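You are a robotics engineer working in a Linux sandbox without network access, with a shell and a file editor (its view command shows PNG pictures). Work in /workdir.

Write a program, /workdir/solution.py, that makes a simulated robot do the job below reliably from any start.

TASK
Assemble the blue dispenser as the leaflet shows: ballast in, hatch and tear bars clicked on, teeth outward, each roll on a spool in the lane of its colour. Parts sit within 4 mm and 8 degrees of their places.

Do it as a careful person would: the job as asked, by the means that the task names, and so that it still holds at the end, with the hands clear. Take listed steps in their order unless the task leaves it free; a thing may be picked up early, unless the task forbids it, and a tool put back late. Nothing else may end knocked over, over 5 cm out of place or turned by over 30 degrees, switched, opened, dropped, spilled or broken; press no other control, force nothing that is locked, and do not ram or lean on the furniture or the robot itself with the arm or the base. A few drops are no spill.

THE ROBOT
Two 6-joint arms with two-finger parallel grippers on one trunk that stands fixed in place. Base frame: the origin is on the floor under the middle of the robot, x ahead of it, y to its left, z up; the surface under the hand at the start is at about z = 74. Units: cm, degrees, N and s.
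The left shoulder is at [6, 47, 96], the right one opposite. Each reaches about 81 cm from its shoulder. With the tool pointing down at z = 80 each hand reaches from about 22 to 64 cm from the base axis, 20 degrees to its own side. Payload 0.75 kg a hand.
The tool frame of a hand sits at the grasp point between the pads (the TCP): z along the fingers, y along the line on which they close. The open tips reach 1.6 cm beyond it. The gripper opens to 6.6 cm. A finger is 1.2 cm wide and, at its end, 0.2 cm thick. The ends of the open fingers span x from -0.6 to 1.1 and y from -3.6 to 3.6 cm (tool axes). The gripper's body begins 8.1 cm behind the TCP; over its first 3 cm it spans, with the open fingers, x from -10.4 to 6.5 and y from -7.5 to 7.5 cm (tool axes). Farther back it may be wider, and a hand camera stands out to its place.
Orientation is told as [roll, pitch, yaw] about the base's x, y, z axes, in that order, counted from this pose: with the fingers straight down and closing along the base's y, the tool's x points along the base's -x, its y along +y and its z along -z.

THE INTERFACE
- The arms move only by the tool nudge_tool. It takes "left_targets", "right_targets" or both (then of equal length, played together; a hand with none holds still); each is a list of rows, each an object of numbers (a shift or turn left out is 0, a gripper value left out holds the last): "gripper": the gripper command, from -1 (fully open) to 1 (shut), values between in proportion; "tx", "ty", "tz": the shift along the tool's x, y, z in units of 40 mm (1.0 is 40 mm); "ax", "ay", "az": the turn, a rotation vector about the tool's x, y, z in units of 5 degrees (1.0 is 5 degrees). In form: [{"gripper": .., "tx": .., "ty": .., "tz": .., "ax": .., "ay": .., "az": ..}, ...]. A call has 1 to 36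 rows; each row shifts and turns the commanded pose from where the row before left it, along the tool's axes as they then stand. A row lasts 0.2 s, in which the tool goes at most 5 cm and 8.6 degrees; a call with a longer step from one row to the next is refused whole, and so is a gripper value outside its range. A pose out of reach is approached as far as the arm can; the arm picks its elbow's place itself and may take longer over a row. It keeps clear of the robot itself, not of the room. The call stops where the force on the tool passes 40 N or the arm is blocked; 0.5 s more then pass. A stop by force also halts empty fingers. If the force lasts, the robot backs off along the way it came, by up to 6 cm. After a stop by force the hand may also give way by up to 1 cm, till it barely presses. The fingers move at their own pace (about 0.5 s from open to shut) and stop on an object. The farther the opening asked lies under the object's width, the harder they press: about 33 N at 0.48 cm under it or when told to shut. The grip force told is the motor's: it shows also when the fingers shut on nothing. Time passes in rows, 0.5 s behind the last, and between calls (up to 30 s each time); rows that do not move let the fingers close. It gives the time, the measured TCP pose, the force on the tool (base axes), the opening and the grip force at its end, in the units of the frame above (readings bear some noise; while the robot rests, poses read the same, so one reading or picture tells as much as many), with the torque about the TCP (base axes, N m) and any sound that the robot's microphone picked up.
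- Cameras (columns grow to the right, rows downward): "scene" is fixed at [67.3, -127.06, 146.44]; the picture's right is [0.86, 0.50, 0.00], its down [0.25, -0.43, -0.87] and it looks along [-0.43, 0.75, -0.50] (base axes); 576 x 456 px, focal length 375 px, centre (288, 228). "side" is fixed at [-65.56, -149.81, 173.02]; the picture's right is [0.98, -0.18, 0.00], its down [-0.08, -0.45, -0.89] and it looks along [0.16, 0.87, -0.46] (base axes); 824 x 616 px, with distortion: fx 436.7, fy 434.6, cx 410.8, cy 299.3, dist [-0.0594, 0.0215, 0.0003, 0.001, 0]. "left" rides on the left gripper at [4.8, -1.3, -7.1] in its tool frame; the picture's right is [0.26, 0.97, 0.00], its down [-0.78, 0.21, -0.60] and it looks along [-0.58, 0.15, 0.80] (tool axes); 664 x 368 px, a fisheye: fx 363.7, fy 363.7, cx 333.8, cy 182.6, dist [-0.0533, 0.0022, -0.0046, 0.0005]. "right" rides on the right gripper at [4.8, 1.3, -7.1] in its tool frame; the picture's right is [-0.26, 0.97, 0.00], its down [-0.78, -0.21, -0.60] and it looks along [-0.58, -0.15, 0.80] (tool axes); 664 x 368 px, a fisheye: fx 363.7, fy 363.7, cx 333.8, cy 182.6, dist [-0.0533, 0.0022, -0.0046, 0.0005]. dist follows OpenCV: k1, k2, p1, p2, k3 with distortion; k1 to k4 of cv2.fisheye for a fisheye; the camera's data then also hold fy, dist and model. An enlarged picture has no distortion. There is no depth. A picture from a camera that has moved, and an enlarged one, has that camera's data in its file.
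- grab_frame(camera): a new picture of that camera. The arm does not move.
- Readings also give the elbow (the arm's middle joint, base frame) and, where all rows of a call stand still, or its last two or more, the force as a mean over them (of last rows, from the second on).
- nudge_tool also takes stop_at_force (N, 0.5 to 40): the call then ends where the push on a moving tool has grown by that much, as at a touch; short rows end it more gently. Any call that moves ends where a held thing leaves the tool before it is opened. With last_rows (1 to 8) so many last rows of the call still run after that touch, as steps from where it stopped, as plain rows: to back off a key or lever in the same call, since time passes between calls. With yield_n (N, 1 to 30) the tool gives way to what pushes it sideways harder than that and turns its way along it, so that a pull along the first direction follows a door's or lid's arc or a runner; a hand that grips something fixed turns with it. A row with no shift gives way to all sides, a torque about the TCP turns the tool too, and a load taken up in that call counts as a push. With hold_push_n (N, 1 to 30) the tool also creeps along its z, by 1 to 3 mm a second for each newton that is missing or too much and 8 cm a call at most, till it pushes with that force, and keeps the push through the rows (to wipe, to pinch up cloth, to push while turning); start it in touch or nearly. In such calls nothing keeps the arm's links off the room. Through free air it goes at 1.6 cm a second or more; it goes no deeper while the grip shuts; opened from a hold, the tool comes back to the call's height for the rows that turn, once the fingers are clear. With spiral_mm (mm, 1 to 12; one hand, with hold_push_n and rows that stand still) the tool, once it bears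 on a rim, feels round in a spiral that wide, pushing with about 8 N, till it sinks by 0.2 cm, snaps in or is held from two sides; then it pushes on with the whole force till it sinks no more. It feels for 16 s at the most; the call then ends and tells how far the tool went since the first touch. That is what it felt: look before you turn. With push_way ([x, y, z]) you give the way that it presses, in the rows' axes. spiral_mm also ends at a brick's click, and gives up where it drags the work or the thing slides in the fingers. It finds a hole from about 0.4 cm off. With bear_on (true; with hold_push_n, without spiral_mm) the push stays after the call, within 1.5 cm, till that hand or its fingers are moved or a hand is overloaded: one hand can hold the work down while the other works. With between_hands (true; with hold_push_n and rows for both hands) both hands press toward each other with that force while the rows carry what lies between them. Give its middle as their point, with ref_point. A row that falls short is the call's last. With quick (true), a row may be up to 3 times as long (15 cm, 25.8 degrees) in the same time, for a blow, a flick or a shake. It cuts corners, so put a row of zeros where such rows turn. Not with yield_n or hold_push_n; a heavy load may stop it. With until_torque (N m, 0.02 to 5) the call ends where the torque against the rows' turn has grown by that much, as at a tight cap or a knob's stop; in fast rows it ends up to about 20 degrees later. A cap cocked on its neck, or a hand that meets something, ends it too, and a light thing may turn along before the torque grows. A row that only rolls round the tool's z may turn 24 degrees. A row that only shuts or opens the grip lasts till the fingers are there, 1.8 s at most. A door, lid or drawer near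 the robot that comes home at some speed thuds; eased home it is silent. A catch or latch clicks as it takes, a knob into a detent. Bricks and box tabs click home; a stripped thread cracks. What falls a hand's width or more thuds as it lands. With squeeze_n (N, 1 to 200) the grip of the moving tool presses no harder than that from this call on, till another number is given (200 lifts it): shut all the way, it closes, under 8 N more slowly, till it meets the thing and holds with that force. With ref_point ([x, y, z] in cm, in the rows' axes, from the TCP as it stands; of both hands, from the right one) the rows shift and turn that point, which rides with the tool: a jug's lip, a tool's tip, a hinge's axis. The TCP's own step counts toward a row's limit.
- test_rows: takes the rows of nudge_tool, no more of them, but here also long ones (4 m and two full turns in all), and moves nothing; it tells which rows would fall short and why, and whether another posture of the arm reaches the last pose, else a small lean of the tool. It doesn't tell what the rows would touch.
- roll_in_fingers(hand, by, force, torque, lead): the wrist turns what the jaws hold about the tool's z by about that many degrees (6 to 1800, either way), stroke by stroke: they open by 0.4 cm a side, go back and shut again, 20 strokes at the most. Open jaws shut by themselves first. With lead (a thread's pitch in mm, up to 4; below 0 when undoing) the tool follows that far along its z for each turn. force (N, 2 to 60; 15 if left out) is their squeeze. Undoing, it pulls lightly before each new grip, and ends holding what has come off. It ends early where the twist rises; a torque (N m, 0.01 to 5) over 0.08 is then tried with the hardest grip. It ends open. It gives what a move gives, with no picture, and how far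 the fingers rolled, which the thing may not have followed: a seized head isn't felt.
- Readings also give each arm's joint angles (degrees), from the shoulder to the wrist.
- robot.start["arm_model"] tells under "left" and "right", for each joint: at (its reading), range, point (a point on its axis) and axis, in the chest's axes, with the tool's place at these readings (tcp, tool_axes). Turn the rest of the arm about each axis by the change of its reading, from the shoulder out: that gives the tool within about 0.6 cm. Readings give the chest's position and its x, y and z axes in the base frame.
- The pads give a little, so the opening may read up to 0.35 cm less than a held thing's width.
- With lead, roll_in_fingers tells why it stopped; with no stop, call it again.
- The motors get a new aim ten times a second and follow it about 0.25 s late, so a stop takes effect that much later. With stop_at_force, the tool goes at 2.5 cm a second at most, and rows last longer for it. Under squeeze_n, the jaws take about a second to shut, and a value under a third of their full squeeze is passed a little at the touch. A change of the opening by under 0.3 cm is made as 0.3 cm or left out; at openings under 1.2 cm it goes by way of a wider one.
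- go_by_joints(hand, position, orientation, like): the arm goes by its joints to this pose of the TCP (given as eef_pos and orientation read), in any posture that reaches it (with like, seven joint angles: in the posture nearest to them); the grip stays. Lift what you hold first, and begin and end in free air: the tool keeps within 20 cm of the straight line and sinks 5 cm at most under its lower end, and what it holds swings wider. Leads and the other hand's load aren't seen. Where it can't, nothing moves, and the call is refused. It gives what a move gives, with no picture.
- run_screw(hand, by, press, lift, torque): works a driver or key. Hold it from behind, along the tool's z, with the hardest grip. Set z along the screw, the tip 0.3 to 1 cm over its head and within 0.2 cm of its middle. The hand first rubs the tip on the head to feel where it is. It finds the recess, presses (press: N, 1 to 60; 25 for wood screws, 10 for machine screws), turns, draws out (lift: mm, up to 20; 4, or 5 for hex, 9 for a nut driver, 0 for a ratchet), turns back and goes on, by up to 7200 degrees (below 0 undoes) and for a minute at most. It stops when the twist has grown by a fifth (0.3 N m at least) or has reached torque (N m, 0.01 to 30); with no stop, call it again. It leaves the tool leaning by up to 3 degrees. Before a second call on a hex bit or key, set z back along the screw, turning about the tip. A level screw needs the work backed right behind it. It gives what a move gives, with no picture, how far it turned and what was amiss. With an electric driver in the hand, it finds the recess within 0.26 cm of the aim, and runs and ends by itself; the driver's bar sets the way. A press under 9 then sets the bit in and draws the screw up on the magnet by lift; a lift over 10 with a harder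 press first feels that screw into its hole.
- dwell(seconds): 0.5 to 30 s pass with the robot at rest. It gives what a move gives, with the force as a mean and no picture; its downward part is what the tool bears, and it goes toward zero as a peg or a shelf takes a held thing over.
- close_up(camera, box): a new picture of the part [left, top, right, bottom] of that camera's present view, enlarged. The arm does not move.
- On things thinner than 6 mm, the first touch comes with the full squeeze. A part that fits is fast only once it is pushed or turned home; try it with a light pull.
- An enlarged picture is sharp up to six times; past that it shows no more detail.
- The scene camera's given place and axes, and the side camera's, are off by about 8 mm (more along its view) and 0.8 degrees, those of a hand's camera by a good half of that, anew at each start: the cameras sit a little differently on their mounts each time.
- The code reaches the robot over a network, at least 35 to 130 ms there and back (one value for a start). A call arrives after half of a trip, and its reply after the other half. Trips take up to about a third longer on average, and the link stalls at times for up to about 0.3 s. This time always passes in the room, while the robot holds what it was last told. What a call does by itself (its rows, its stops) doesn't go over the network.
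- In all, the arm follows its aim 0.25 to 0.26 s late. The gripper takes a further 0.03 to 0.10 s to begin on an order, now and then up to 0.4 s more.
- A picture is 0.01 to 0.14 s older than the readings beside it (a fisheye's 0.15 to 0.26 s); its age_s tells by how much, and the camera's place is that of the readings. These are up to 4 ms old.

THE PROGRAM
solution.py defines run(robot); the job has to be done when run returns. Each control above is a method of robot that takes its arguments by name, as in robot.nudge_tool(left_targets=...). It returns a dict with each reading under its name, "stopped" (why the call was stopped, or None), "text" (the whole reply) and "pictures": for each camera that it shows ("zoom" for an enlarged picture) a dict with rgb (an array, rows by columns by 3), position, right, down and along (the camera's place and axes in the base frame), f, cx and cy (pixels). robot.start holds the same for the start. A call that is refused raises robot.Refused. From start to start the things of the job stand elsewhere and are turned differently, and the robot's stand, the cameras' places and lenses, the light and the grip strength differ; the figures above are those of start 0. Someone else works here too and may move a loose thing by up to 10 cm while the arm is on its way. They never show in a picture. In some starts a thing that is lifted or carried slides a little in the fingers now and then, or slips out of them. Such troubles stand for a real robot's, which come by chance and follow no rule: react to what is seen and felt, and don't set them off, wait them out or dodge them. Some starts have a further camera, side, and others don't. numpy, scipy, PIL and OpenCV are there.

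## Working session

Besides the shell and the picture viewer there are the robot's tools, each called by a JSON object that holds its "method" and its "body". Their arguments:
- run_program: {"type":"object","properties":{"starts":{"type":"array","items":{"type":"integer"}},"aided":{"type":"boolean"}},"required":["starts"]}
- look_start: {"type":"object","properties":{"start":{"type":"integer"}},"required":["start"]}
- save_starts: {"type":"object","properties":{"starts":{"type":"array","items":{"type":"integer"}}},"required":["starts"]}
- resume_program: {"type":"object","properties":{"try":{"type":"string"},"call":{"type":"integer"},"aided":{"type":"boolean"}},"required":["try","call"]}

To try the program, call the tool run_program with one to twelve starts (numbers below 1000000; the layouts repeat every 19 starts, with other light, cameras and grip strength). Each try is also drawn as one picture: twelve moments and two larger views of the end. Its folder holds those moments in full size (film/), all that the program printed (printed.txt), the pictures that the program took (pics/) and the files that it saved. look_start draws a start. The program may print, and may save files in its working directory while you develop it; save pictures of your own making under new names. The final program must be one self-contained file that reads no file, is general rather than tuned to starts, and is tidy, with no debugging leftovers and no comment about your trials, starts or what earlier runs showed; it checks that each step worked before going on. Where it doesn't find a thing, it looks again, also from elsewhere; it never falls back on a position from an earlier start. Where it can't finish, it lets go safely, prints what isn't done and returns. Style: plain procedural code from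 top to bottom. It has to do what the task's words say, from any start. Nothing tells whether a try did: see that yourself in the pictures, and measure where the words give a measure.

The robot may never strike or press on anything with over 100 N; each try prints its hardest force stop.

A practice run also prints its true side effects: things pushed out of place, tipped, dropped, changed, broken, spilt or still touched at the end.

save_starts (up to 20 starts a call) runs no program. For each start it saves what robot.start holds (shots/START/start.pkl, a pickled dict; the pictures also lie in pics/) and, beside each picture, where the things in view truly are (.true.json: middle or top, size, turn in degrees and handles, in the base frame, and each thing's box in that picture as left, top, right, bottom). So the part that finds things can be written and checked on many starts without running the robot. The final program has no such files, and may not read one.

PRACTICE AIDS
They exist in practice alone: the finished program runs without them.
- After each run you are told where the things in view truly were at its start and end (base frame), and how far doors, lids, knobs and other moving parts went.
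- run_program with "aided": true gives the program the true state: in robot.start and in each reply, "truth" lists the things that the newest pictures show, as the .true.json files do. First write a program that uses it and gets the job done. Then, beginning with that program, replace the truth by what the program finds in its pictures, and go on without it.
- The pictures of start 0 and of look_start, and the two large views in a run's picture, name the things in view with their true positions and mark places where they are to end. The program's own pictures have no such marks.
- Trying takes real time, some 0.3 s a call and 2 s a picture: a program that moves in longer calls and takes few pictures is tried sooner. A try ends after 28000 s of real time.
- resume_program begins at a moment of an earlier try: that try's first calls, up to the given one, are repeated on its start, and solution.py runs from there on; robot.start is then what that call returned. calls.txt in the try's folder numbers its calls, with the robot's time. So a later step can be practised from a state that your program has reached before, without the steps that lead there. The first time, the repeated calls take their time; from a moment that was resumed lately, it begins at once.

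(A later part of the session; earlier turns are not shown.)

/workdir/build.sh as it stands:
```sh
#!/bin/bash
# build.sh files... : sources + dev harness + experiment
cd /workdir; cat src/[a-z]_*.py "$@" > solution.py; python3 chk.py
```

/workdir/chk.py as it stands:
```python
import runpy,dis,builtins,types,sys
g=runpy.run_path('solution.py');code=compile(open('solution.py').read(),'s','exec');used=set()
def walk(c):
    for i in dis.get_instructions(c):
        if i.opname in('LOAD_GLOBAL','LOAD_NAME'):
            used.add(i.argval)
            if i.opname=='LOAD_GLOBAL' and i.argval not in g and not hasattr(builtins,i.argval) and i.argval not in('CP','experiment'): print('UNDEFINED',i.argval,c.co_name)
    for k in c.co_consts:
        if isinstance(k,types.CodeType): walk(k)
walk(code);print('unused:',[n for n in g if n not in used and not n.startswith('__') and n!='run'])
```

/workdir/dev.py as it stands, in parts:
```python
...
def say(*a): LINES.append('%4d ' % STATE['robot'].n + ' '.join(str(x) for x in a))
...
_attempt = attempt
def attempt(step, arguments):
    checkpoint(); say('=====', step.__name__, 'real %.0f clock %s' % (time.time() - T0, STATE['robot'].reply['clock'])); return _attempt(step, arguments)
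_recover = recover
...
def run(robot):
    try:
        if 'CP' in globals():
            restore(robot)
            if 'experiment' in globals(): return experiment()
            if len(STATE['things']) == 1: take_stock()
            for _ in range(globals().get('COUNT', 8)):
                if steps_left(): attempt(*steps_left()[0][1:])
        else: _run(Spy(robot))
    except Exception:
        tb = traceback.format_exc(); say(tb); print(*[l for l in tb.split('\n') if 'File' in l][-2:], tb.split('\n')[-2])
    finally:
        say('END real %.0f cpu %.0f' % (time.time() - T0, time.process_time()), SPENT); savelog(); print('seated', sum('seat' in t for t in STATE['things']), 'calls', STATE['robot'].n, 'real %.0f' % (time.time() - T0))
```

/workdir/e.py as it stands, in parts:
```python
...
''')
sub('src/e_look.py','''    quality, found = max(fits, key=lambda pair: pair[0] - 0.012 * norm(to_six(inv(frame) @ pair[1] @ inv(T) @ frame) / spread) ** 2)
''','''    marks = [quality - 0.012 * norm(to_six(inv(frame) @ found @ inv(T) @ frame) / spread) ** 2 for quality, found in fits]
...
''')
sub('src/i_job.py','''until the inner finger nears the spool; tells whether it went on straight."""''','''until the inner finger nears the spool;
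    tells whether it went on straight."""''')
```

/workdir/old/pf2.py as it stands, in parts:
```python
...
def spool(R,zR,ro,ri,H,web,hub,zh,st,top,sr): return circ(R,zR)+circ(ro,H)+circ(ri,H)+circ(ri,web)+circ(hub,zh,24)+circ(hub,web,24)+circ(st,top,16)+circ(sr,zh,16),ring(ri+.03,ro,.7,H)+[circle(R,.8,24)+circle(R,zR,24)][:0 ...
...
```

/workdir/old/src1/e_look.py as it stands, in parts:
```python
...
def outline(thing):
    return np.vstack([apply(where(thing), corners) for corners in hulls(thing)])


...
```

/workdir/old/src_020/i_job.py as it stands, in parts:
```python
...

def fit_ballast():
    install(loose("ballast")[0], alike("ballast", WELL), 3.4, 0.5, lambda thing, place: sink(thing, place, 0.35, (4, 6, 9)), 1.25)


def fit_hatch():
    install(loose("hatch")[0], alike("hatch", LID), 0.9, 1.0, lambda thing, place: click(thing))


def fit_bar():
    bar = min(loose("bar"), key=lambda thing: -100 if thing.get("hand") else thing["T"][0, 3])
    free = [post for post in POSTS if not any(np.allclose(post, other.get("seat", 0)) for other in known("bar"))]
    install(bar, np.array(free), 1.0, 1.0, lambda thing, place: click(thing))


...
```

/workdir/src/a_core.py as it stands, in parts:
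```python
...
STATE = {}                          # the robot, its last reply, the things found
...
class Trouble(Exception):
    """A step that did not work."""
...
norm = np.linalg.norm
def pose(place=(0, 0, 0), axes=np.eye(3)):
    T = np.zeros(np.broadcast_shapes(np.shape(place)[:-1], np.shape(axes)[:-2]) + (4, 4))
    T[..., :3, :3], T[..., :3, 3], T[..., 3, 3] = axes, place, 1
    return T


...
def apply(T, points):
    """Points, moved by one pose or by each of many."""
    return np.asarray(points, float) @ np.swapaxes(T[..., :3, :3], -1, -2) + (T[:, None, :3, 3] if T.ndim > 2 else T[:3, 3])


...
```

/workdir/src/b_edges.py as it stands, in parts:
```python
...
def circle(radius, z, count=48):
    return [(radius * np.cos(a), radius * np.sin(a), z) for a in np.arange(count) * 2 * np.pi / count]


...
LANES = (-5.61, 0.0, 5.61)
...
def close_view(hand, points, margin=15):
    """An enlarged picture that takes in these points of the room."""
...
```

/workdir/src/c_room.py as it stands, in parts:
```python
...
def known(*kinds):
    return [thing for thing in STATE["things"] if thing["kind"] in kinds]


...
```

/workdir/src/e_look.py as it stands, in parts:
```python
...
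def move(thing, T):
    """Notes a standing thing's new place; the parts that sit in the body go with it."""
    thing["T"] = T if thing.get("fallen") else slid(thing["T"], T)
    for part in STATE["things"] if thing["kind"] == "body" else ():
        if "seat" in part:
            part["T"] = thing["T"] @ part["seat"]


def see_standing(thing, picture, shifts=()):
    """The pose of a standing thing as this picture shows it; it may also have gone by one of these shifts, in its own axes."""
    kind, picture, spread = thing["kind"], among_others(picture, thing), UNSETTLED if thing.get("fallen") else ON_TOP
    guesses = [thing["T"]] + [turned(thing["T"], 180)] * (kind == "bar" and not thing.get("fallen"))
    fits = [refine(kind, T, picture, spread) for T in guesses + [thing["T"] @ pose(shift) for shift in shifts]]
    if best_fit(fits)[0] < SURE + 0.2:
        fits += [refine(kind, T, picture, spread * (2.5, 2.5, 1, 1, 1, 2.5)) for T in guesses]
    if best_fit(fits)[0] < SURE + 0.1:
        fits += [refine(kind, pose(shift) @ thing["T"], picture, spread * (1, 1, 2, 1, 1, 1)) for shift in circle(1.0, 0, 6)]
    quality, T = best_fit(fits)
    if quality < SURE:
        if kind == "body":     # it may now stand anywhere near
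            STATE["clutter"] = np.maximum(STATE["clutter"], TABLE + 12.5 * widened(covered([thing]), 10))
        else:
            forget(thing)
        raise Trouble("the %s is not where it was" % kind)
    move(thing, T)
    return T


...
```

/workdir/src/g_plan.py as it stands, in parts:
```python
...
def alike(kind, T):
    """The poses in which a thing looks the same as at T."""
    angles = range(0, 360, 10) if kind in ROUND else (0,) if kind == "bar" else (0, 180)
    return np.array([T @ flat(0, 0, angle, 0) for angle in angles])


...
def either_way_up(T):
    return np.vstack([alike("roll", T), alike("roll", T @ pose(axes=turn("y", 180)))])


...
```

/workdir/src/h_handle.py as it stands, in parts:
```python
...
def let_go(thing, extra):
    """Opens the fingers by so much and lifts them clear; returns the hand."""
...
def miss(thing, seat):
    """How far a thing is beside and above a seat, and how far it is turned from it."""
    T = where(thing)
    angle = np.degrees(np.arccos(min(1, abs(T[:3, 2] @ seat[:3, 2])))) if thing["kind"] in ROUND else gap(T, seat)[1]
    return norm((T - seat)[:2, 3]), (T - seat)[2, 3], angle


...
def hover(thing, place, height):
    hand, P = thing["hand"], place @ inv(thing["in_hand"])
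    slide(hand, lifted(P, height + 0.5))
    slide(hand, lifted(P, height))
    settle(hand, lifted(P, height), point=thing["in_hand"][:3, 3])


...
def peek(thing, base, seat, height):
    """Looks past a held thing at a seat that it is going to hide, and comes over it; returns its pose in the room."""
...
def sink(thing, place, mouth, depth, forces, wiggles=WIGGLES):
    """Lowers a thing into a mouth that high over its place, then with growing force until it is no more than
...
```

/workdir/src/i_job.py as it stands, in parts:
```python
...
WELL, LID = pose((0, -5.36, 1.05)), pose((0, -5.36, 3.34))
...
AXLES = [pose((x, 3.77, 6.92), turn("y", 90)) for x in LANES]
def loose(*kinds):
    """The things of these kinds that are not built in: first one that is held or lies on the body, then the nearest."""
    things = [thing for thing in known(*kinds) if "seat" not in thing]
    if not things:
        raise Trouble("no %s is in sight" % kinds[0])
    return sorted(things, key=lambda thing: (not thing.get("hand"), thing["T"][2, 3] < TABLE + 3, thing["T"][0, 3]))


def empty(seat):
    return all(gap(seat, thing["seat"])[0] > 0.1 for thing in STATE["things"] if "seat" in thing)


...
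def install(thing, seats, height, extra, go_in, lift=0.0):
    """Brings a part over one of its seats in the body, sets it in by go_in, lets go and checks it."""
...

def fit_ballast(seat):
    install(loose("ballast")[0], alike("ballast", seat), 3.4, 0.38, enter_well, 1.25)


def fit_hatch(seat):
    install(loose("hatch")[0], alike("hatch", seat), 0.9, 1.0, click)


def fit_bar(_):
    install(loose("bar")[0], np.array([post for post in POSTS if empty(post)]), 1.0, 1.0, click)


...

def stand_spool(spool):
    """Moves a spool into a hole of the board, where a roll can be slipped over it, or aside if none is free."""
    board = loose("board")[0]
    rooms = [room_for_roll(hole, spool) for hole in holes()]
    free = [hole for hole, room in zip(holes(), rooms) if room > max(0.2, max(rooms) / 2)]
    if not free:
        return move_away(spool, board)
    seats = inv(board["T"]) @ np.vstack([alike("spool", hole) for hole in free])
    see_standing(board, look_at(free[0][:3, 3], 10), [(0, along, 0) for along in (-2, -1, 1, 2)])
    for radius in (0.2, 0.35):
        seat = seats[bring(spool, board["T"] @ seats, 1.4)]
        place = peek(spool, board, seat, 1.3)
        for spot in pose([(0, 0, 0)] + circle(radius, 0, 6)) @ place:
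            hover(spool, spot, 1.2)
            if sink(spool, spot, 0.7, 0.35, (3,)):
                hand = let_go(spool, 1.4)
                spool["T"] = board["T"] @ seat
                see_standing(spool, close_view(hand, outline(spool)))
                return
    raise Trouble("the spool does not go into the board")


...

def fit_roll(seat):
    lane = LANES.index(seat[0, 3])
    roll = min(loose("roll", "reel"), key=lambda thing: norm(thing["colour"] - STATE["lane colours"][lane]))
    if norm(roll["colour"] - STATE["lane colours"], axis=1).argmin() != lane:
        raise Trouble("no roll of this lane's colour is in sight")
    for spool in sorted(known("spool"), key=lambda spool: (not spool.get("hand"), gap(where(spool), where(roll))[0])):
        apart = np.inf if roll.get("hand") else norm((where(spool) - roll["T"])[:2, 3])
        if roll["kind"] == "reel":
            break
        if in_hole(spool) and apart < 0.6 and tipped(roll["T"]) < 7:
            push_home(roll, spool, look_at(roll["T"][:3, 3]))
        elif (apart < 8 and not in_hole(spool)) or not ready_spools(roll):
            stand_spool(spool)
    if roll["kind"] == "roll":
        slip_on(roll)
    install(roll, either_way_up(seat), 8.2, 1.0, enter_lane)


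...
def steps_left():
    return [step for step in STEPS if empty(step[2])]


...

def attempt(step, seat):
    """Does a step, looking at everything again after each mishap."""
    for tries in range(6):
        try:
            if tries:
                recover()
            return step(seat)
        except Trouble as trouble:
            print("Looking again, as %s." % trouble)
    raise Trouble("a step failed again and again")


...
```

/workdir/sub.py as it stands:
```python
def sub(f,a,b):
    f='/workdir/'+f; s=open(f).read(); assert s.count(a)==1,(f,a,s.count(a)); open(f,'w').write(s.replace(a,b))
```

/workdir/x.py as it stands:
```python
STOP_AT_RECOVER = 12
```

```bash
cd /workdir && python3 - <<'EOF'
from sub import sub
sub('src/e_look.py', '''        raise Trouble("the %s is not where it was" % kind)
    move(thing, T)
''', '''        raise Trouble("the %s is not where it was" % kind)
    move(thing, T)
    thing["seen from"] = picture["camera"][:3, 3]
''')
sub('src/i_job.py', '''def stand_spool(spool):
''', '''def enter_hole(spool, place, eye, radius):
    """Sets a spool into a hole that was seen from eye. If it lands on the board, the height felt there tells
    how far along the line of sight the hole lies; it is then tried there and round there."""
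    def goes_in(spot):
        hover(spool, spot, 1.2)
        return sink(spool, spot, 0.7, 0.35, (3,))

    if goes_in(place):
        return True
    ray = eye - apply(place, (0, 0, -1.5))
    felt = pose(ray / ray[2] * np.clip(miss(spool, place)[1] - 0.7, -0.2, 0.4)) @ place
    return any(goes_in(spot) for spot in pose([(0, 0, 0)] + circle(radius, 0, 6)) @ felt)


def stand_spool(spool):
''')
sub('src/i_job.py', '''        place = peek(spool, board, seat, 1.3)
        for spot in pose([(0, 0, 0)] + circle(radius, 0, 6)) @ place:
            hover(spool, spot, 1.2)
            if sink(spool, spot, 0.7, 0.35, (3,)):
                hand = let_go(spool, 1.4)
                spool["T"] = board["T"] @ seat
                see_standing(spool, close_view(hand, outline(spool)))
                return
''', '''        place = peek(spool, board, seat, 1.3)
        if enter_hole(spool, place, board["seen from"], radius):
            hand = let_go(spool, 1.4)
            spool["T"] = board["T"] @ seat
            see_standing(spool, close_view(hand, outline(spool)))
            return
''')
sub('src/i_job.py', '''def fit_roll(seat):
    lane = LANES.index(seat[0, 3])
    roll = min(loose("roll", "reel"), key=lambda thing: norm(thing["colour"] - STATE["lane colours"][lane]))
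    if norm(roll["colour"] - STATE["lane colours"], axis=1).argmin() != lane:
        raise Trouble("no roll of this lane's colour is in sight")
''', '''def lane_of(roll):
    return norm(roll["colour"] - STATE["lane colours"], axis=1).argmin()


def fit_roll():
    rolls = [roll for roll in loose("roll", "reel") if empty(AXLES[lane_of(roll)])]
    if not rolls:
        raise Trouble("no roll of an empty lane's colour is in sight")
    roll = min(rolls, key=lambda roll: (not roll.get("hand"), roll["kind"] != "reel", lane_of(roll)))
''')
sub('src/i_job.py', "either_way_up(seat), 8.2", "either_way_up(AXLES[lane_of(roll)]), 8.2")
sub('src/i_job.py', '''def fit_ballast(seat):
    install(loose("ballast")[0], alike("ballast", seat),''', '''def fit_ballast():
    install(loose("ballast")[0], alike("ballast", WELL),''')
sub('src/i_job.py', '''def fit_hatch(seat):
    install(loose("hatch")[0], alike("hatch", seat),''', '''def fit_hatch():
    install(loose("hatch")[0], alike("hatch", LID),''')
sub('src/i_job.py', "def fit_bar(_):", "def fit_bar():")
sub('src/i_job.py', "def attempt(step, seat):", "def attempt(step):")
sub('src/i_job.py', "return step(seat)", "return step()")
sub('src/i_job.py', "attempt(*steps_left()[0][1:])", "attempt(steps_left()[0][1])")
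sub('dev.py', "def attempt(step, arguments):", "def attempt(step):")
sub('dev.py', "_attempt(step, arguments)", "_attempt(step)")
sub('dev.py', "attempt(*steps_left()[0][1:])", "attempt(steps_left()[0][1])")
EOF
ls runs/037_start31/*.pkl; cat mkcp.py; python3 mkcp.py 37 531 31 && echo "STOP_AT_RECOVER = 3" > x.py && ./build.sh dev.py cp.py x.py
```

```text
runs/037_start31/cp_0072.pkl
runs/037_start31/cp_0098.pkl
runs/037_start31/cp_0149.pkl
runs/037_start31/cp_0172.pkl
runs/037_start31/cp_0183.pkl
runs/037_start31/cp_0322.pkl
runs/037_start31/cp_0325.pkl
runs/037_start31/cp_0395.pkl
runs/037_start31/cp_0464.pkl
runs/037_start31/cp_0531.pkl
runs/037_start31/cp_0698.pkl
runs/037_start31/log.pkl
import sys,glob,zlib,base64
f=glob.glob(f'runs/{int(sys.argv[1]):03d}_start{sys.argv[3] if len(sys.argv)>3 else "*"}/cp_{int(sys.argv[2]):04d}.pkl')[0]
open('cp.py','w').write('\nCP = %r\n'%base64.b64encode(zlib.compress(open(f,'rb').read())))
unused: ['STOP_AT_RECOVER']
```

{"method": "resume_program", "body": {"try": "037_start31", "call": 531, "aided": true}}

```text
start 31: the program ran to its end; ended at 1376 s after 94 calls; force stops 0; side effects: none; picture: runs/043_start31/film.png
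truly, at the start (base frame, cm): blue dispenser body middle [49.9, -14.9, 78.6], turned -101.0 degrees; axle spool middle [38.1, 3.0, 76.7], turned 101.0 degrees; cream stay tape roll middle [64.9, -47.4, 75.5], turned -23.0 degrees; axle spool middle [34.8, -31.1, 76.2], turned -89.0 degrees; purple stay tape roll middle [66.3, 21.9, 75.5], turned 53.0 degrees; axle spool middle [57.7, 6.9, 76.7], turned 101.0 degrees; red stay tape roll middle [45.0, 19.4, 75.5], turned -7.0 degrees; iron ballast weight middle [50.1, -34.7, 75.0], turned -15.0 degrees; steel tear bar middle [47.4, -41.6, 74.5], turned -50.0 degrees; steel tear bar middle [32.2, -4.5, 74.5], turned 19.0 degrees; steel tear bar middle [33.9, -52.1, 74.5], turned -159.0 degrees; black ballast hatch middle [68.9, -19.0, 74.9], turned 71.0 degrees; spool board middle [47.9, 5.0, 74.6], turned -79.0 degrees
truly, at the end (base frame, cm): blue dispenser body middle [49.7, -14.8, 78.6], turned -101.0 degrees; axle spool middle [54.5, -9.8, 81.2], turned -10.0 degrees; cream stay tape roll middle [54.5, -9.8, 81.1], turned 170.0 degrees; axle spool middle [52.4, -21.1, 81.2], turned -11.0 degrees; purple stay tape roll middle [53.4, -15.6, 81.1], turned 169.0 degrees; axle spool middle [53.4, -15.5, 81.2], turned -11.0 degrees; red stay tape roll middle [52.4, -21.1, 81.0], turned 169.0 degrees; iron ballast weight middle [44.5, -13.7, 76.4], turned 79.0 degrees; steel tear bar middle [40.2, -13.0, 81.8], turned -100.0 degrees; steel tear bar middle [39.1, -18.5, 81.8], turned -101.0 degrees; steel tear bar middle [41.2, -7.5, 81.8], turned -101.0 degrees; black ballast hatch middle [44.5, -13.8, 78.5], turned -100.0 degrees; spool board middle [47.6, 5.5, 74.6], turned -78.0 degrees; dispenser leaflet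 middle [85.6, -10.7, 87.3], turned -90.0 degrees
seated 8 calls 625 real 1959
```

```bash
cd /workdir && sed -n 1,60p runs/043_start31/trace.txt | cut -c1-150
```

```text
 531 CHECKPOINT
 531 ===== fit_roll real 1553 clock 1176.5
 531 stand_spool spool
 535      fit board   q=0.94 [-0.6   0.24 -0.05 -0.02  0.05  0.92]
 535      fit board   q=0.67 [-1.6   0.05 -0.05  0.    0.04  0.91]
 535      fit board   q=0.95 [-1.57  0.04 -0.05 -0.04  0.06  0.91]
 535      fit board   q=0.95 [ 0.38  0.45 -0.05 -0.02  0.04  0.92]
 535      fit board   q=0.95 [ 1.36  0.66 -0.05 -0.01  0.03  0.92]
 535      plan (1.17 (0.61 right w1.6/t14 11) place 104) (0 calls)
 535 take spool (0.61 right w1.6/t14 11)
 538      fit spool   q=0.70 [ 0.38  0.28 -0.07 -0.15 -0.2   0.  ]
 541      settle 0.04 (2 calls)
 544      seize 1.45 (6 calls)
 546      fit spool   q=0.64 [-0.06 -0.   -0.02  0.53  0.   -0.13]
 546      fit spool   q=0.64 [-0.06 -0.   -0.02  0.53  0.01 -0.12]
 546      fit spool   q=0.64 [ -0.06  -0.    -0.02   0.5  -19.99  -0.23]
 546      fit spool   q=0.64 [-0.06 -0.   -0.02  0.55 20.   -0.02]
 546      plan (-7.59 (0 right w1.6/t14 None) place 104) (0 calls)
 546 peek spool board [ 0.  10.   2.7] 1.30
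 548      fit board   q=0.77 [-0.08  0.45  0.08  0.08  0.11  0.12]
 550      fit spool   q=0.62 [ 0.    0.   -0.    0.28  0.01 -0.07]
 550      fit spool   q=0.62 [ 0.    0.   -0.    0.28  0.01 -0.07]
 550      fit spool   q=0.62 [  0.     0.    -0.     0.26 -19.99  -0.13]
 550      fit spool   q=0.23 [ 0.01 -0.01  0.02  1.68 -1.15  0.2 ]
 550      peek [-0.26  0.02  3.26] ang 0.6 (4 calls)
 556      settle 0.04 (4 calls)
 557      dip 0.62: [0.02 0.02 0.68] ang 0.2 (1 calls)
 558      press 3/10 [-0.06  0.11  0.04] ang 0.3 F [-2.5, -4.4, 7.3] (1 calls)
 559      press 1/8 [-0.05  0.13  0.04] ang 0.3 F [-1.1, -3.0, 4.3] (1 calls)
 559 let_go spool 1.40
 562      fit spool   q=0.70 [ 0.2  -0.01  0.15  0.12 -0.   -0.  ]
 562 slip_on roll
 562      plan (0.81 (0.41 left w1.5/t0 0) place 24) (0 calls)
 562 take roll (0.41 left w1.5/t0 0)
 565      fit roll    q=0.93 [ 0.    0.02  0.06  0.07 -0.13 -0.  ]
 568      settle 0.10 (2 calls)
 571      seize 1.45 (6 calls)
 573      fit pinched roll q=0.98 [-0.16  0.07  0.05  0.21 -0.32  1.3 ]
 573      plan (-7.59 (0 left w1.5/t0 None) place 34) (0 calls)
 573 peek roll spool [0. 0. 0.] 3.50
 575      fit spool   q=0.71 [-0.17 -0.32 -0.04 -0.02 -0.21  0.  ]
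 577      fit pinched roll q=0.97 [-0.02  0.08 -0.01  0.2   0.03  1.47]
 577      peek [0.24 0.17 5.45] ang 0.4 (4 calls)
 577 over_spool roll [37.1  3.2 76.7]
 582      settle 0.05 (2 calls)
 583      dip 2.35: [ 0.03 -0.05  2.4 ] ang 0.1 (1 calls)
 584      dip 1.67: [ 0.11 -0.12  1.78] ang 0.1 (1 calls)
 585      fit roll    q=0.87 [ 0.03  0.03 -0.13  0.7  -1.41  0.44]
 585      fit roll    q=0.88 [ 0.03  0.04 -0.13  6.67 -1.42  0.4 ]
 585      fit roll    q=0.88 [ 0.03  0.05 -0.13 12.65 -1.44  0.36]
 585 let_go roll 1.20
 588 push_home roll spool .
 588      fit roll    q=0.83 [ 0.13 -0.02  0.04 -0.19 -0.05 -0.  ]
 588      fit roll    q=0.83 [ 0.13 -0.01 -0.66 -0.18 -0.03  0.37]
 588      fit roll    q=0.51 [-0.07  0.1  -0.89  0.6   2.69  1.36]
 588      fit roll    q=0.28 [ 0.04 -0.45 -0.16 -2.17 -1.22  0.  ]
 588      fit roll    q=0.27 [ 0.03 -0.03 -0.07  1.04  0.7  -0.  ]
 588      fit roll    q=0.84 [ 0.13 -0.01 -1.76 -0.18 -0.05  0.01]
 588      fit spool   q=0.83 [ 0.01  0.03  0.02  0.08 -0.17  0.  ]
 588      plan (14.73 (1.59 left w1.9/t36 33) pass ([40.3 -0.3 87. ] [0. 0. 0.] w3.0/t90)) (0 calls)
```

```bash
cd /workdir && cat > x.py <<'EOF'
STOP_AT_RECOVER = 12
_enter_hole = enter_hole
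def enter_hole(spool, place, eye, radius):
    STATE['holes'] = STATE.get('holes', int(known('body')[0]['T'][0, 3])) + 1
    dz = (-0.4, 0.25)[STATE['holes'] % 2]; ray = eye - apply(place, (0, 0, -1.5)); say('FALSIFIED', ray / ray[2] * dz)
    return _enter_hole(spool, pose(ray / ray[2] * dz) @ place, eye, radius)
_loose = loose
def loose(*kinds):
    things = _loose(*kinds)
    if 'roll' in kinds and len(things) > 1: things = [t for t in things if lane_of(t) != 1]
    return things
EOF
./build.sh dev.py x.py
```

```text
unused: ['STOP_AT_RECOVER']
```

{"method": "run_program", "body": {"starts": [38,96,67,30,69,91], "aided": true}}

```text
start 38: the program ran to its end; ended at 1230 s after 568 calls; force stops 0; side effects: none; picture: runs/044_start38/film.png
truly, at the start (base frame, cm): blue dispenser body middle [48.7, 1.8, 78.6], turned -71.0 degrees; axle spool middle [38.3, 17.6, 76.7], turned 97.0 degrees; cream stay tape roll middle [70.6, -33.5, 75.5], turned 12.0 degrees; axle spool middle [50.8, 33.2, 76.2], turned -39.0 degrees; purple stay tape roll middle [65.6, 34.3, 75.5], turned -18.0 degrees; axle spool middle [58.1, 19.9, 76.7], turned 97.0 degrees; red stay tape roll middle [30.3, 27.9, 75.5], turned 93.0 degrees; iron ballast weight middle [56.1, -29.0, 75.0], turned 65.0 degrees; steel tear bar middle [37.4, -25.6, 74.5], turned 122.0 degrees; steel tear bar middle [41.0, -14.9, 74.5], turned 68.0 degrees; steel tear bar middle [55.4, -17.6, 74.5], turned 159.0 degrees; black ballast hatch middle [65.8, -18.3, 74.9], turned 50.0 degrees; spool board middle [48.2, 18.8, 74.6], turned -83.0 degrees
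truly, at the end (base frame, cm): blue dispenser body middle [48.5, 1.7, 78.6], turned -70.0 degrees; axle spool middle [50.2, 8.2, 81.2], turned 19.0 degrees; cream stay tape roll middle [50.2, 8.2, 81.1], turned -161.0 degrees; axle spool middle [52.0, 3.1, 81.2], turned -160.0 degrees; purple stay tape roll middle [52.0, 3.1, 81.1], turned -160.0 degrees; axle spool middle [53.9, -2.5, 81.2], turned -161.0 degrees; red stay tape roll middle [53.9, -2.4, 81.1], turned -161.0 degrees; iron ballast weight middle [43.4, -0.1, 76.4], turned 109.0 degrees; steel tear bar middle [41.2, -6.9, 81.8], turned -71.0 degrees; steel tear bar middle [37.5, 3.7, 81.8], turned -70.0 degrees; steel tear bar middle [39.3, -1.6, 81.8], turned -70.0 degrees; black ballast hatch middle [43.5, -0.1, 78.5], turned 110.0 degrees; long partition middle [50.4, -60.9, 76.8], turned -82.0 degrees; spool board middle [46.5, 18.9, 74.6], turned -84.0 degrees; long partition middle [54.9, -60.2, 76.8], turned -82.0 degrees; short partition middle [59.3, -59.6, 76.8], turned -82.0 degrees
seated 8 calls 568 real 2379

start 96: the program ran to its end; ended at 1266 s after 586 calls; force stops 0; side effects: none; picture: runs/044_start96/film.png
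truly, at the start (base frame, cm): blue dispenser body middle [52.6, -4.6, 78.6], turned -119.0 degrees; axle spool middle [32.7, 3.2, 76.2], turned -172.0 degrees; cream stay tape roll middle [49.4, -38.3, 75.5], turned -5.0 degrees; axle spool middle [55.6, 23.0, 76.2], turned 55.0 degrees; purple stay tape roll middle [71.2, 22.4, 75.5], turned 5.0 degrees; axle spool middle [59.0, 11.5, 76.7], turned 80.0 degrees; red stay tape roll middle [37.2, 28.4, 75.5], turned 44.0 degrees; iron ballast weight middle [53.0, -23.8, 75.0], turned 34.0 degrees; steel tear bar middle [27.2, -10.5, 74.5], turned 9.0 degrees; steel tear bar middle [60.4, -34.3, 74.5], turned -85.0 degrees; steel tear bar middle [41.0, -20.8, 74.5], turned -143.0 degrees; black ballast hatch middle [31.0, -38.6, 74.9], turned -51.0 degrees; spool board middle [49.1, 13.2, 74.6], turned -100.0 degrees; dispenser leaflet middle [78.3, -16.8, 87.3], turned -99.0 degrees
truly, at the end (base frame, cm): blue dispenser body middle [52.4, -4.7, 78.6], turned -118.0 degrees; axle spool middle [55.9, -6.3, 81.2], turned 152.0 degrees; cream stay tape roll middle [58.3, -1.6, 81.0], turned -28.0 degrees; axle spool middle [53.2, -11.2, 81.2], turned -27.0 degrees; purple stay tape roll middle [55.9, -6.3, 81.0], turned -28.0 degrees; axle spool middle [58.3, -1.6, 81.2], turned -28.0 degrees; red stay tape roll middle [53.2, -11.3, 81.0], turned 85.0 degrees; iron ballast weight middle [47.8, -2.1, 76.4], turned 62.0 degrees; steel tear bar middle [41.2, -5.1, 81.8], turned -118.0 degrees; steel tear bar middle [43.8, -0.1, 81.8], turned -118.0 degrees; steel tear bar middle [46.5, 4.8, 81.8], turned -118.0 degrees; black ballast hatch middle [47.7, -2.2, 78.5], turned -118.0 degrees; long partition middle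 [27.2, -62.5, 76.8], turned -100.0 degrees; long partition middle [31.7, -63.2, 76.8], turned -100.0 degrees; short partition middle [36.1, -64.0, 76.8], turned -100.0 degrees; slotted partition stand middle [36.1, -64.0, 75.0], turned -100.0 degrees
seated 8 calls 586 real 2316

start 67: the program ran to its end; ended at 1163 s after 538 calls; force stops 0; side effects: none; picture: runs/044_start67/film.png
truly, at the start (base frame, cm): blue dispenser body middle [53.5, 0.6, 78.6], turned 4.0 degrees; axle spool middle [32.9, 19.5, 76.7], turned 88.0 degrees; cream stay tape roll middle [54.7, -34.8, 75.5], turned -169.0 degrees; axle spool middle [31.4, 4.6, 76.2], turned 117.0 degrees; purple stay tape roll middle [50.8, 30.8, 75.5], turned -87.0 degrees; axle spool middle [52.9, 19.0, 76.7], turned 88.0 degrees; red stay tape roll middle [35.7, 34.2, 75.5], turned 121.0 degrees; iron ballast weight middle [35.1, -23.4, 75.0], turned -86.0 degrees; steel tear bar middle [45.9, -16.4, 74.5], turned 89.0 degrees; steel tear bar middle [33.8, -39.0, 74.5], turned -71.0 degrees; steel tear bar middle [27.8, -26.8, 74.5], turned -1.0 degrees; black ballast hatch middle [36.2, -13.0, 74.9], turned 9.0 degrees; spool board middle [42.9, 19.2, 74.6], turned -92.0 degrees
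truly, at the end (base frame, cm): blue dispenser body middle [53.5, 0.5, 78.6], turned 4.0 degrees; axle spool middle [47.5, 3.9, 81.2], turned 94.0 degrees; cream stay tape roll middle [47.5, 3.9, 81.1], turned -86.0 degrees; axle spool middle [53.2, 4.2, 81.2], turned -86.0 degrees; purple stay tape roll middle [53.2, 4.2, 81.1], turned -85.0 degrees; axle spool middle [58.9, 4.5, 81.2], turned -86.0 degrees; red stay tape roll middle [58.9, 4.5, 81.1], turned 94.0 degrees; iron ballast weight middle [53.9, -4.9, 76.4], turned -176.0 degrees; steel tear bar middle [59.7, -8.9, 81.8], turned 3.0 degrees; steel tear bar middle [54.1, -9.2, 81.8], turned 4.0 degrees; steel tear bar middle [48.5, -9.6, 81.8], turned 4.0 degrees; black ballast hatch middle [53.9, -4.9, 78.5], turned 4.0 degrees; long partition middle [35.6, -61.2, 76.8], turned -89.0 degrees; long partition middle [40.1, -61.1, 76.8], turned -89.0 degrees; short partition middle [44.6, -61.1, 76.8], turned -89.0 degrees; slotted partition stand middle [44.6, -61.1, 75.0], turned -89.0 degrees
seated 8 calls 538 real 2182

start 30: the program ran to its end; ended at 1219 s after 562 calls; force stops 0; side effects: none; picture: runs/044_start30/film.png
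truly, at the start (base frame, cm): blue dispenser body middle [42.4, -6.0, 78.6], turned 87.0 degrees; axle spool middle [38.5, 10.7, 76.7], turned 86.0 degrees; cream stay tape roll middle [66.2, -42.6, 75.5], turned -10.0 degrees; axle spool middle [48.5, 10.0, 76.7], turned 86.0 degrees; purple stay tape roll middle [55.0, 23.5, 75.5], turned 113.0 degrees; axle spool middle [61.9, -9.0, 76.2], turned -109.0 degrees; red stay tape roll middle [37.7, 27.7, 75.5], turned -72.0 degrees; iron ballast weight middle [39.6, -30.0, 75.0], turned -14.0 degrees; steel tear bar middle [34.9, -37.5, 74.5], turned 139.0 degrees; steel tear bar middle [34.6, -23.8, 74.5], turned -50.0 degrees; steel tear bar middle [50.0, -26.0, 74.5], turned 40.0 degrees; black ballast hatch middle [60.8, -21.5, 74.9], turned -29.0 degrees; spool board middle [48.5, 10.0, 74.6], turned -94.0 degrees
truly, at the end (base frame, cm): blue dispenser body middle [42.4, -6.0, 78.6], turned 87.0 degrees; axle spool middle [38.3, -11.5, 81.2], turned -3.0 degrees; cream stay tape roll middle [38.3, -11.5, 81.1], turned -3.0 degrees; axle spool middle [39.0, -0.4, 81.2], turned -3.0 degrees; purple stay tape roll middle [38.8, -6.0, 81.0], turned 176.0 degrees; axle spool middle [38.7, -6.0, 81.2], turned 177.0 degrees; red stay tape roll middle [39.0, -0.4, 81.1], turned 177.0 degrees; iron ballast weight middle [47.8, -6.2, 76.4], turned -93.0 degrees; steel tear bar middle [52.1, -6.5, 81.8], turned 87.0 degrees; steel tear bar middle [51.8, -12.1, 81.8], turned 87.0 degrees; steel tear bar middle [52.5, -0.9, 81.8], turned 88.0 degrees; black ballast hatch middle [47.8, -6.3, 78.5], turned 87.0 degrees; long partition middle [36.5, -67.4, 76.8], turned -92.0 degrees; long partition middle [41.0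, -67.6, 76.8], turned -92.0 degrees; short partition middle [45.5, -67.8, 76.8], turned -92.0 degrees; slotted partition stand middle [45.5, -67.8, 75.0], turned -92.0 degrees
seated 8 calls 562 real 2258

start 69: the program ran to its end; ended at 1189 s after 553 calls; force stops 0; side effects: none; picture: runs/044_start69/film.png
truly, at the start (base frame, cm): blue dispenser body middle [49.9, -14.9, 78.6], turned -101.0 degrees; axle spool middle [38.1, 3.0, 76.7], turned 101.0 degrees; cream stay tape roll middle [64.9, -47.4, 75.5], turned -23.0 degrees; axle spool middle [34.8, -31.1, 76.2], turned -89.0 degrees; purple stay tape roll middle [66.3, 21.9, 75.5], turned 53.0 degrees; axle spool middle [57.7, 6.9, 76.7], turned 101.0 degrees; red stay tape roll middle [45.0, 19.4, 75.5], turned -7.0 degrees; iron ballast weight middle [50.1, -34.7, 75.0], turned -15.0 degrees; steel tear bar middle [47.4, -41.6, 74.5], turned -50.0 degrees; steel tear bar middle [32.2, -4.5, 74.5], turned 19.0 degrees; steel tear bar middle [33.9, -52.1, 74.5], turned -159.0 degrees; black ballast hatch middle [68.9, -19.0, 74.9], turned 71.0 degrees; spool board middle [47.9, 5.0, 74.6], turned -79.0 degrees
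truly, at the end (base frame, cm): blue dispenser body middle [49.9, -14.9, 78.6], turned -100.0 degrees; axle spool middle [54.6, -10.0, 81.2], turned -10.0 degrees; cream stay tape roll middle [54.6, -10.0, 81.1], turned -10.0 degrees; axle spool middle [53.6, -15.6, 81.2], turned 169.0 degrees; purple stay tape roll middle [53.6, -15.6, 81.1], turned -11.0 degrees; axle spool middle [52.5, -21.0, 81.2], turned 170.0 degrees; red stay tape roll middle [52.5, -21.0, 81.1], turned 169.0 degrees; iron ballast weight middle [44.5, -13.9, 76.4], turned 80.0 degrees; steel tear bar middle [40.3, -13.1, 81.8], turned -100.0 degrees; steel tear bar middle [41.3, -7.6, 81.8], turned -100.0 degrees; steel tear bar middle [39.3, -18.6, 81.8], turned -101.0 degrees; black ballast hatch middle [44.6, -13.9, 78.5], turned -100.0 degrees; long partition middle [38.0, -71.8, 76.8], turned -93.0 degrees; long partition middle [42.5, -72.0, 76.8], turned -93.0 degrees; short partition middle [47.0, -72.3, 76.8], turned -93.0 degrees; slotted partition stand middle [47.0, -72.3, 75.0], turned -93.0 degrees
Looking again, as the bar slipped out of the fingers.
seated 8 calls 553 real 2192

start 91: the program ran to its end; ended at 1315 s after 649 calls; force stops 0; side effects: none; picture: runs/044_start91/film.png
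truly, at the start (base frame, cm): blue dispenser body middle [42.1, -10.0, 78.6], turned 176.0 degrees; axle spool middle [52.0, 20.3, 76.2], turned 5.0 degrees; cream stay tape roll middle [65.8, -39.1, 75.5], turned 20.0 degrees; axle spool middle [49.2, 6.3, 76.7], turned 89.0 degrees; purple stay tape roll middle [67.3, 23.3, 75.5], turned 44.0 degrees; axle spool middle [59.2, 6.1, 76.7], turned 89.0 degrees; red stay tape roll middle [37.9, 21.9, 75.5], turned 18.0 degrees; iron ballast weight middle [48.5, -53.4, 75.0], turned 86.0 degrees; steel tear bar middle [52.4, -30.5, 74.5], turned -133.0 degrees; steel tear bar middle [35.1, -25.6, 74.5], turned 142.0 degrees; steel tear bar middle [43.5, -44.4, 74.5], turned 175.0 degrees; black ballast hatch middle [58.8, -11.3, 74.9], turned -25.0 degrees; spool board middle [49.2, 6.3, 74.6], turned -91.0 degrees
truly, at the end (base frame, cm): blue dispenser body middle [42.1, -10.0, 78.6], turned 176.0 degrees; axle spool middle [41.9, -13.7, 81.2], turned -94.0 degrees; cream stay tape roll middle [47.4, -14.2, 81.1], turned -94.0 degrees; axle spool middle [47.4, -14.2, 81.2], turned -94.0 degrees; purple stay tape roll middle [41.9, -13.7, 81.1], turned 83.0 degrees; axle spool middle [36.4, -13.4, 81.2], turned -94.0 degrees; red stay tape roll middle [36.4, -13.4, 81.1], turned 86.0 degrees; iron ballast weight middle [42.6, -4.6, 76.4], turned -4.0 degrees; steel tear bar middle [48.4, -0.7, 81.8], turned 176.0 degrees; steel tear bar middle [37.3, 0.1, 81.8], turned 176.0 degrees; steel tear bar middle [42.8, -0.3, 81.8], turned 176.0 degrees; black ballast hatch middle [42.5, -4.7, 78.5], turned 176.0 degrees; long partition middle [38.8, -71.8, 76.8], turned -91.0 degrees; long partition middle [43.3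, -71.9, 76.8], turned -91.0 degrees; short partition middle [47.8, -72.0, 76.8], turned -91.0 degrees; slotted partition stand middle [47.8, -72.0, 75.0], turned -91.0 degrees
seated 8 calls 649 real 2450
```

```bash
cd /workdir && cp old/solution_039.py solution.py; for s in 38 96 67 30 69 91; do echo "== $s"; awk '/FALSIFIED/{p=1} p&&/FALSIFIED|press 3|let_go|!!/{print} /let_go|!!/{p=0}' runs/044_start$s/trace.txt | cut -c1-90; done
```

```text
== 38
 408 FALSIFIED [ 0.1  -0.13 -0.4 ]
 413      press 3/9 [0.17 0.19 0.07] ang 0.2 F [4.6, -3.8, 7.9] (1 calls)
 422      press 3/12 [0.61 0.19 0.74] ang 0.5 F [4.7, -4.8, 9.3] (1 calls)
 432      press 3/12 [0.59 0.56 0.72] ang 0.7 F [7.1, -6.8, 7.6] (1 calls)
 444      press 3/11 [0.39 0.05 0.67] ang 0.4 F [3.7, -3.0, 8.1] (1 calls)
 452      press 3/11 [-0.57  0.19  0.1 ] ang 1.6 F [2.4, -3.3, 5.9] (1 calls)
 466      press 3/11 [ 0.26 -0.16  0.67] ang 0.2 F [6.0, -3.7, 8.5] (1 calls)
 477      press 3/11 [0.03 0.09 0.66] ang 0.6 F [8.1, -8.9, 8.6] (1 calls)
 485      press 3/11 [ 0.83 -0.29  0.68] ang 0.3 F [4.7, -3.9, 7.5] (1 calls)
 489 FALSIFIED [-0.08  0.09  0.25]
 493      press 3/9 [-0.07 -0.    0.11] ang 0.2 F [2.1, -1.5, 9.6] (1 calls)
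 494 let_go spool 1.40
== 96
 359 FALSIFIED [0.04 0.05 0.25]
 365      press 3/9 [ 0.03  0.06 -0.03] ang 0.2 F [-1.6, 1.0, 8.0] (1 calls)
 366 let_go spool 1.40
 456 FALSIFIED [ 0.04 -0.22 -0.4 ]
 462      press 3/11 [0.27 0.5  0.7 ] ang 0.8 F [7.6, -7.9, 8.9] (1 calls)
 467      press 3/10 [0.06 0.06 0.69] ang 0.2 F [1.5, -1.2, 7.8] (1 calls)
 473      press 3/10 [-0.08  0.27  0.7 ] ang 0.3 F [2.5, -3.7, 8.7] (1 calls)
 479      press 3/10 [-0.1   0.04  0.7 ] ang 0.4 F [2.7, -0.7, 7.9] (1 calls)
 485      press 3/10 [-0.1  -0.14  0.71] ang 0.1 F [-0.1, -0.4, 8.0] (1 calls)
 491      press 3/10 [ 0.11 -0.17  0.68] ang 0.3 F [3.7, -3.2, 8.1] (1 calls)
 498      press 3/10 [ 0.21 -0.01  0.71] ang 0.0 F [-2.2, 1.9, 6.3] (1 calls)
 505      press 3/10 [0.11 0.18 0.68] ang 0.0 F [2.0, -1.1, 8.2] (1 calls)
 509 FALSIFIED [-0.03  0.14  0.25]
 515      press 3/9 [-0.09 -0.03  0.05] ang 0.4 F [0.3, -0.9, 9.0] (1 calls)
 516 let_go spool 1.40
== 67
 459 FALSIFIED [0.15 0.07 0.25]
 465      press 3/9 [0.19 0.   0.07] ang 0.1 F [1.2, -1.3, 10.6] (1 calls)
 466 let_go spool 1.40
== 30
 451 FALSIFIED [ 0.58  0.   -0.4 ]
 464      press 3/11 [ 0.2  -1.06  0.62] ang 1.3 F [5.8, 18.4, 8.8] (1 calls)
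 473      press 3/10 [ 0.21 -0.24 -0.08] ang 0.7 F [-8.5, -21.1, 9.0] (1 calls)
 474 let_go spool 1.40
== 69
 457 FALSIFIED [ 0.21  0.32 -0.4 ]
 464      press 3/11 [-0.65  0.17  0.83] ang 0.6 F [1.6, 2.8, 7.2] (1 calls)
 471      press 3/9 [0.09 0.21 0.14] ang 0.1 F [-3.9, -5.7, 6.5] (1 calls)
 472 let_go spool 1.40
== 91
 466 FALSIFIED [ 0.17 -0.35 -0.4 ]
 475      press 3/11 [-0.65  0.65  0.68] ang 0.8 F [14.7, -11.1, 6.8] (1 calls)
 484      press 3/10 [-0.11  0.08  0.68] ang 0.3 F [-13.0, 9.0, 6.6] (1 calls)
 494      press 3/10 [-0.37  0.15  0.67] ang 0.4 F [-4.6, 1.7, 7.6] (1 calls)
 508      press 3/10 [-0.18 -0.07  0.66] ang 0.3 F [-15.9, 11.3, 7.6] (1 calls)
 521      press 3/10 [ 0.15 -0.15  0.66] ang 0.3 F [-10.9, 7.6, 6.3] (1 calls)
 531      press 3/10 [0.17 0.22 0.66] ang 0.7 F [0.3, 0.2, 6.3] (1 calls)
 543      press 3/9 [0.03 0.28 0.62] ang 0.1 F [-5.8, 3.3, 5.7] (1 calls)
 555      press 3/10 [-0.37  0.38  0.61] ang 0.8 F [-2.2, 2.0, 7.6] (1 calls)
 559 FALSIFIED [-0.13  0.25  0.25]
 573      press 3/9 [ 0.04 -0.11 -0.01] ang 0.3 F [-7.5, 5.0, 8.4] (1 calls)
 574 let_go spool 1.40
```

```bash
cd /workdir; cmp solution.py old/solution_039.py; for s in 38 96 91; do echo "== $s"; grep -A1 "peek spool board" runs/044_start$s/trace.txt | cut -c1-110; done; echo; sed -n '/ 456 FALS/,/ 473 /p' runs/044_start96/trace.txt | cut -c1-110; echo "first-touch statistics in earlier runs"; for f in runs/0[23]*_start*/trace.txt; do awk -v f=$f '/peek spool board/{p=1; n=0; s=""} p&&/press 3/{n++; match($0,/\[[^]]*\]/); split(substr($0,RSTART+1,RLENGTH-2),a," "); s=s" "a[3]} p&&/let_go|!!| plan /{print n, s; p=0}' $f; done | sort -n | awk '{c[$1]++; if ($1>1) print} END{for (k in c) print "tries", k, "count", c[k]}'
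```

```text
== 38
 404 peek spool board [ 0.  10.   2.7] 1.30
 406      fit board   q=0.80 [-0.22 -0.11 -0.02  0.08 -0.1   0.25]
--
 485 peek spool board [ 0.  10.   2.7] 1.30
 487      fit board   q=0.71 [-0.28 -0.19 -0.03  0.07 -0.   -0.43]
== 96
 355 peek spool board [ 0.  10.   2.7] 1.30
 357      fit board   q=0.76 [ 0.02  0.04  0.01  0.05  0.07 -0.44]
--
 452 peek spool board [ 0.  10.   2.7] 1.30
 454      fit board   q=0.88 [ 0.04  0.01 -0.01  0.02 -0.04  0.11]
--
 505 peek spool board [ 0.  10.   2.7] 1.30
 507      fit board   q=0.80 [-0.61  0.47 -0.03  0.03 -0.1  -1.71]
== 91
 462 peek spool board [  0.  -10.    2.7] 1.30
 464      fit board   q=0.74 [-0.06 -0.02 -0.02 -0.    0.02  0.28]
--
 555 peek spool board [  0.  -10.    2.7] 1.30
 557      fit board   q=0.77 [ 0.    0.25 -0.02  0.01  0.02  0.93]

 456 FALSIFIED [ 0.04 -0.22 -0.4 ]
 458      settle 0.04 (0 calls)
 460      wiggle [0.16 0.45 0.7 ] ang 0.9 (1 calls)
 461      wiggle [0.27 0.5  0.69] ang 0.8 (1 calls)
 461      dip 0.62: [0.27 0.5  0.69] ang 0.8 (3 calls)
 462      press 3/11 [0.27 0.5  0.7 ] ang 0.8 F [7.6, -7.9, 8.9] (1 calls)
 465      settle 0.03 (1 calls)
 466      dip 0.56: [0.05 0.03 0.7 ] ang 0.2 (1 calls)
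 467      press 3/10 [0.06 0.06 0.69] ang 0.2 F [1.5, -1.2, 7.8] (1 calls)
 471      settle 0.03 (2 calls)
 472      dip 0.51: [-0.08  0.27  0.7 ] ang 0.3 (1 calls)
 473      press 3/10 [-0.08  0.27  0.7 ] ang 0.3 F [2.5, -3.7, 8.7] (1 calls)
first-touch statistics in earlier runs
3  0.71 0.71 -0.
4  0.68 0.78 0.76 0.06
6  0.68 0.66 0.68 0.66 0.67 -0.03
7  0.7 0.76 0.78 0.78 0.74 0.77 0.75
7  0.75 0.74 0.75 0.75 0.76 0.76 0.76
7  0.76 0.83 0.82 0.8 0.73 0.79 0.77
7  0.83 0.89 0.84 0.87 0.85 0.83 0.84
7  0.87 0.86 0.85 0.84 0.82 0.83 1.18
7  0.99 0.97 0.93 0.93 0.89 0.9 0.9
tries 0 count 1
tries 1 count 46
tries 3 count 1
tries 4 count 1
tries 6 count 1
tries 7 count 6
```

```bash
cd /workdir && for f in runs/0[23]*_start*/trace.txt; do awk -v f=$f '/peek spool board/{p=1; n=0; s=""; getline; b=$0} p&&/press 3/{n++; match($0,/\[[^]]*\]/); split(substr($0,RSTART+1,RLENGTH-2),a," "); s=s" "a[3]} p&&/let_go|!!| plan /{if (n>1||last>=7) print f, n, s, "|", b; last=n; p=0}' $f; done | cut -c1-190
```

```text
runs/025_start10/trace.txt 4  0.68 0.78 0.76 0.06 |  525      fit spool   q=0.66 [-0.01  0.03  0.02  0.69 -0.17 -0.04]
runs/025_start11/trace.txt 6  0.68 0.66 0.68 0.66 0.67 -0.03 |  438      fit spool   q=0.59 [ -0.15   0.01   0.14  -0.3  -12.73   0.2 ]
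runs/032_start48/trace.txt 3  0.71 0.71 -0. |  392      fit board   q=0.81 [-0.01  0.36 -0.02 -0.09  0.07 -1.91]
runs/032_start50/trace.txt 7  0.76 0.83 0.82 0.8 0.73 0.79 0.77 |  364      fit board   q=0.91 [-0.52  0.9   0.01  0.03 -0.05  1.67]
runs/032_start50/trace.txt 1  0.11 |  425      fit board   q=0.88 [-0.32 -0.22  0.03  0.02 -0.08  1.08]
runs/032_start57/trace.txt 7  0.7 0.76 0.78 0.78 0.74 0.77 0.75 |  427      fit board   q=0.87 [-0.32  0.12 -0.04  0.12 -0.12  1.08]
runs/032_start57/trace.txt 1  0.04 |  480      fit board   q=0.77 [-0.39  0.22 -0.01  0.05 -0.1  -1.62]
runs/033_start93/trace.txt 7  0.75 0.74 0.75 0.75 0.76 0.76 0.76 |  392      fit board   q=0.78 [ 0.37  0.26 -0.04  0.07  0.03 -0.78]
runs/033_start93/trace.txt 1  0.04 |  451      fit board   q=0.82 [-0.89 -0.   -0.03  0.12 -0.    0.08]
runs/034_start88/trace.txt 7  0.83 0.89 0.84 0.87 0.85 0.83 0.84 |  433      fit board   q=0.90 [-0.26  0.67 -0.02  0.02 -0.07  0.11]
runs/034_start88/trace.txt 1  0.13 |  503      fit board   q=0.81 [ 0.03 -0.15  0.01  0.01 -0.05  1.6 ]
runs/037_start31/trace.txt 7  0.99 0.97 0.93 0.93 0.89 0.9 0.9 |  546      fit board   q=0.75 [ 0.04  0.52  0.03 -0.01 -0.01 -0.08]
runs/037_start31/trace.txt 7  0.87 0.86 0.85 0.84 0.82 0.83 1.18 |  636      fit board   q=0.75 [-0.47 -0.1  -0.02 -0.01 -0.06  0.29]
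runs/037_start31/trace.txt 1  0.14 |  761      fit board   q=0.78 [ 0.02  0.12 -0.03  0.02 -0.04 -0.05]
```

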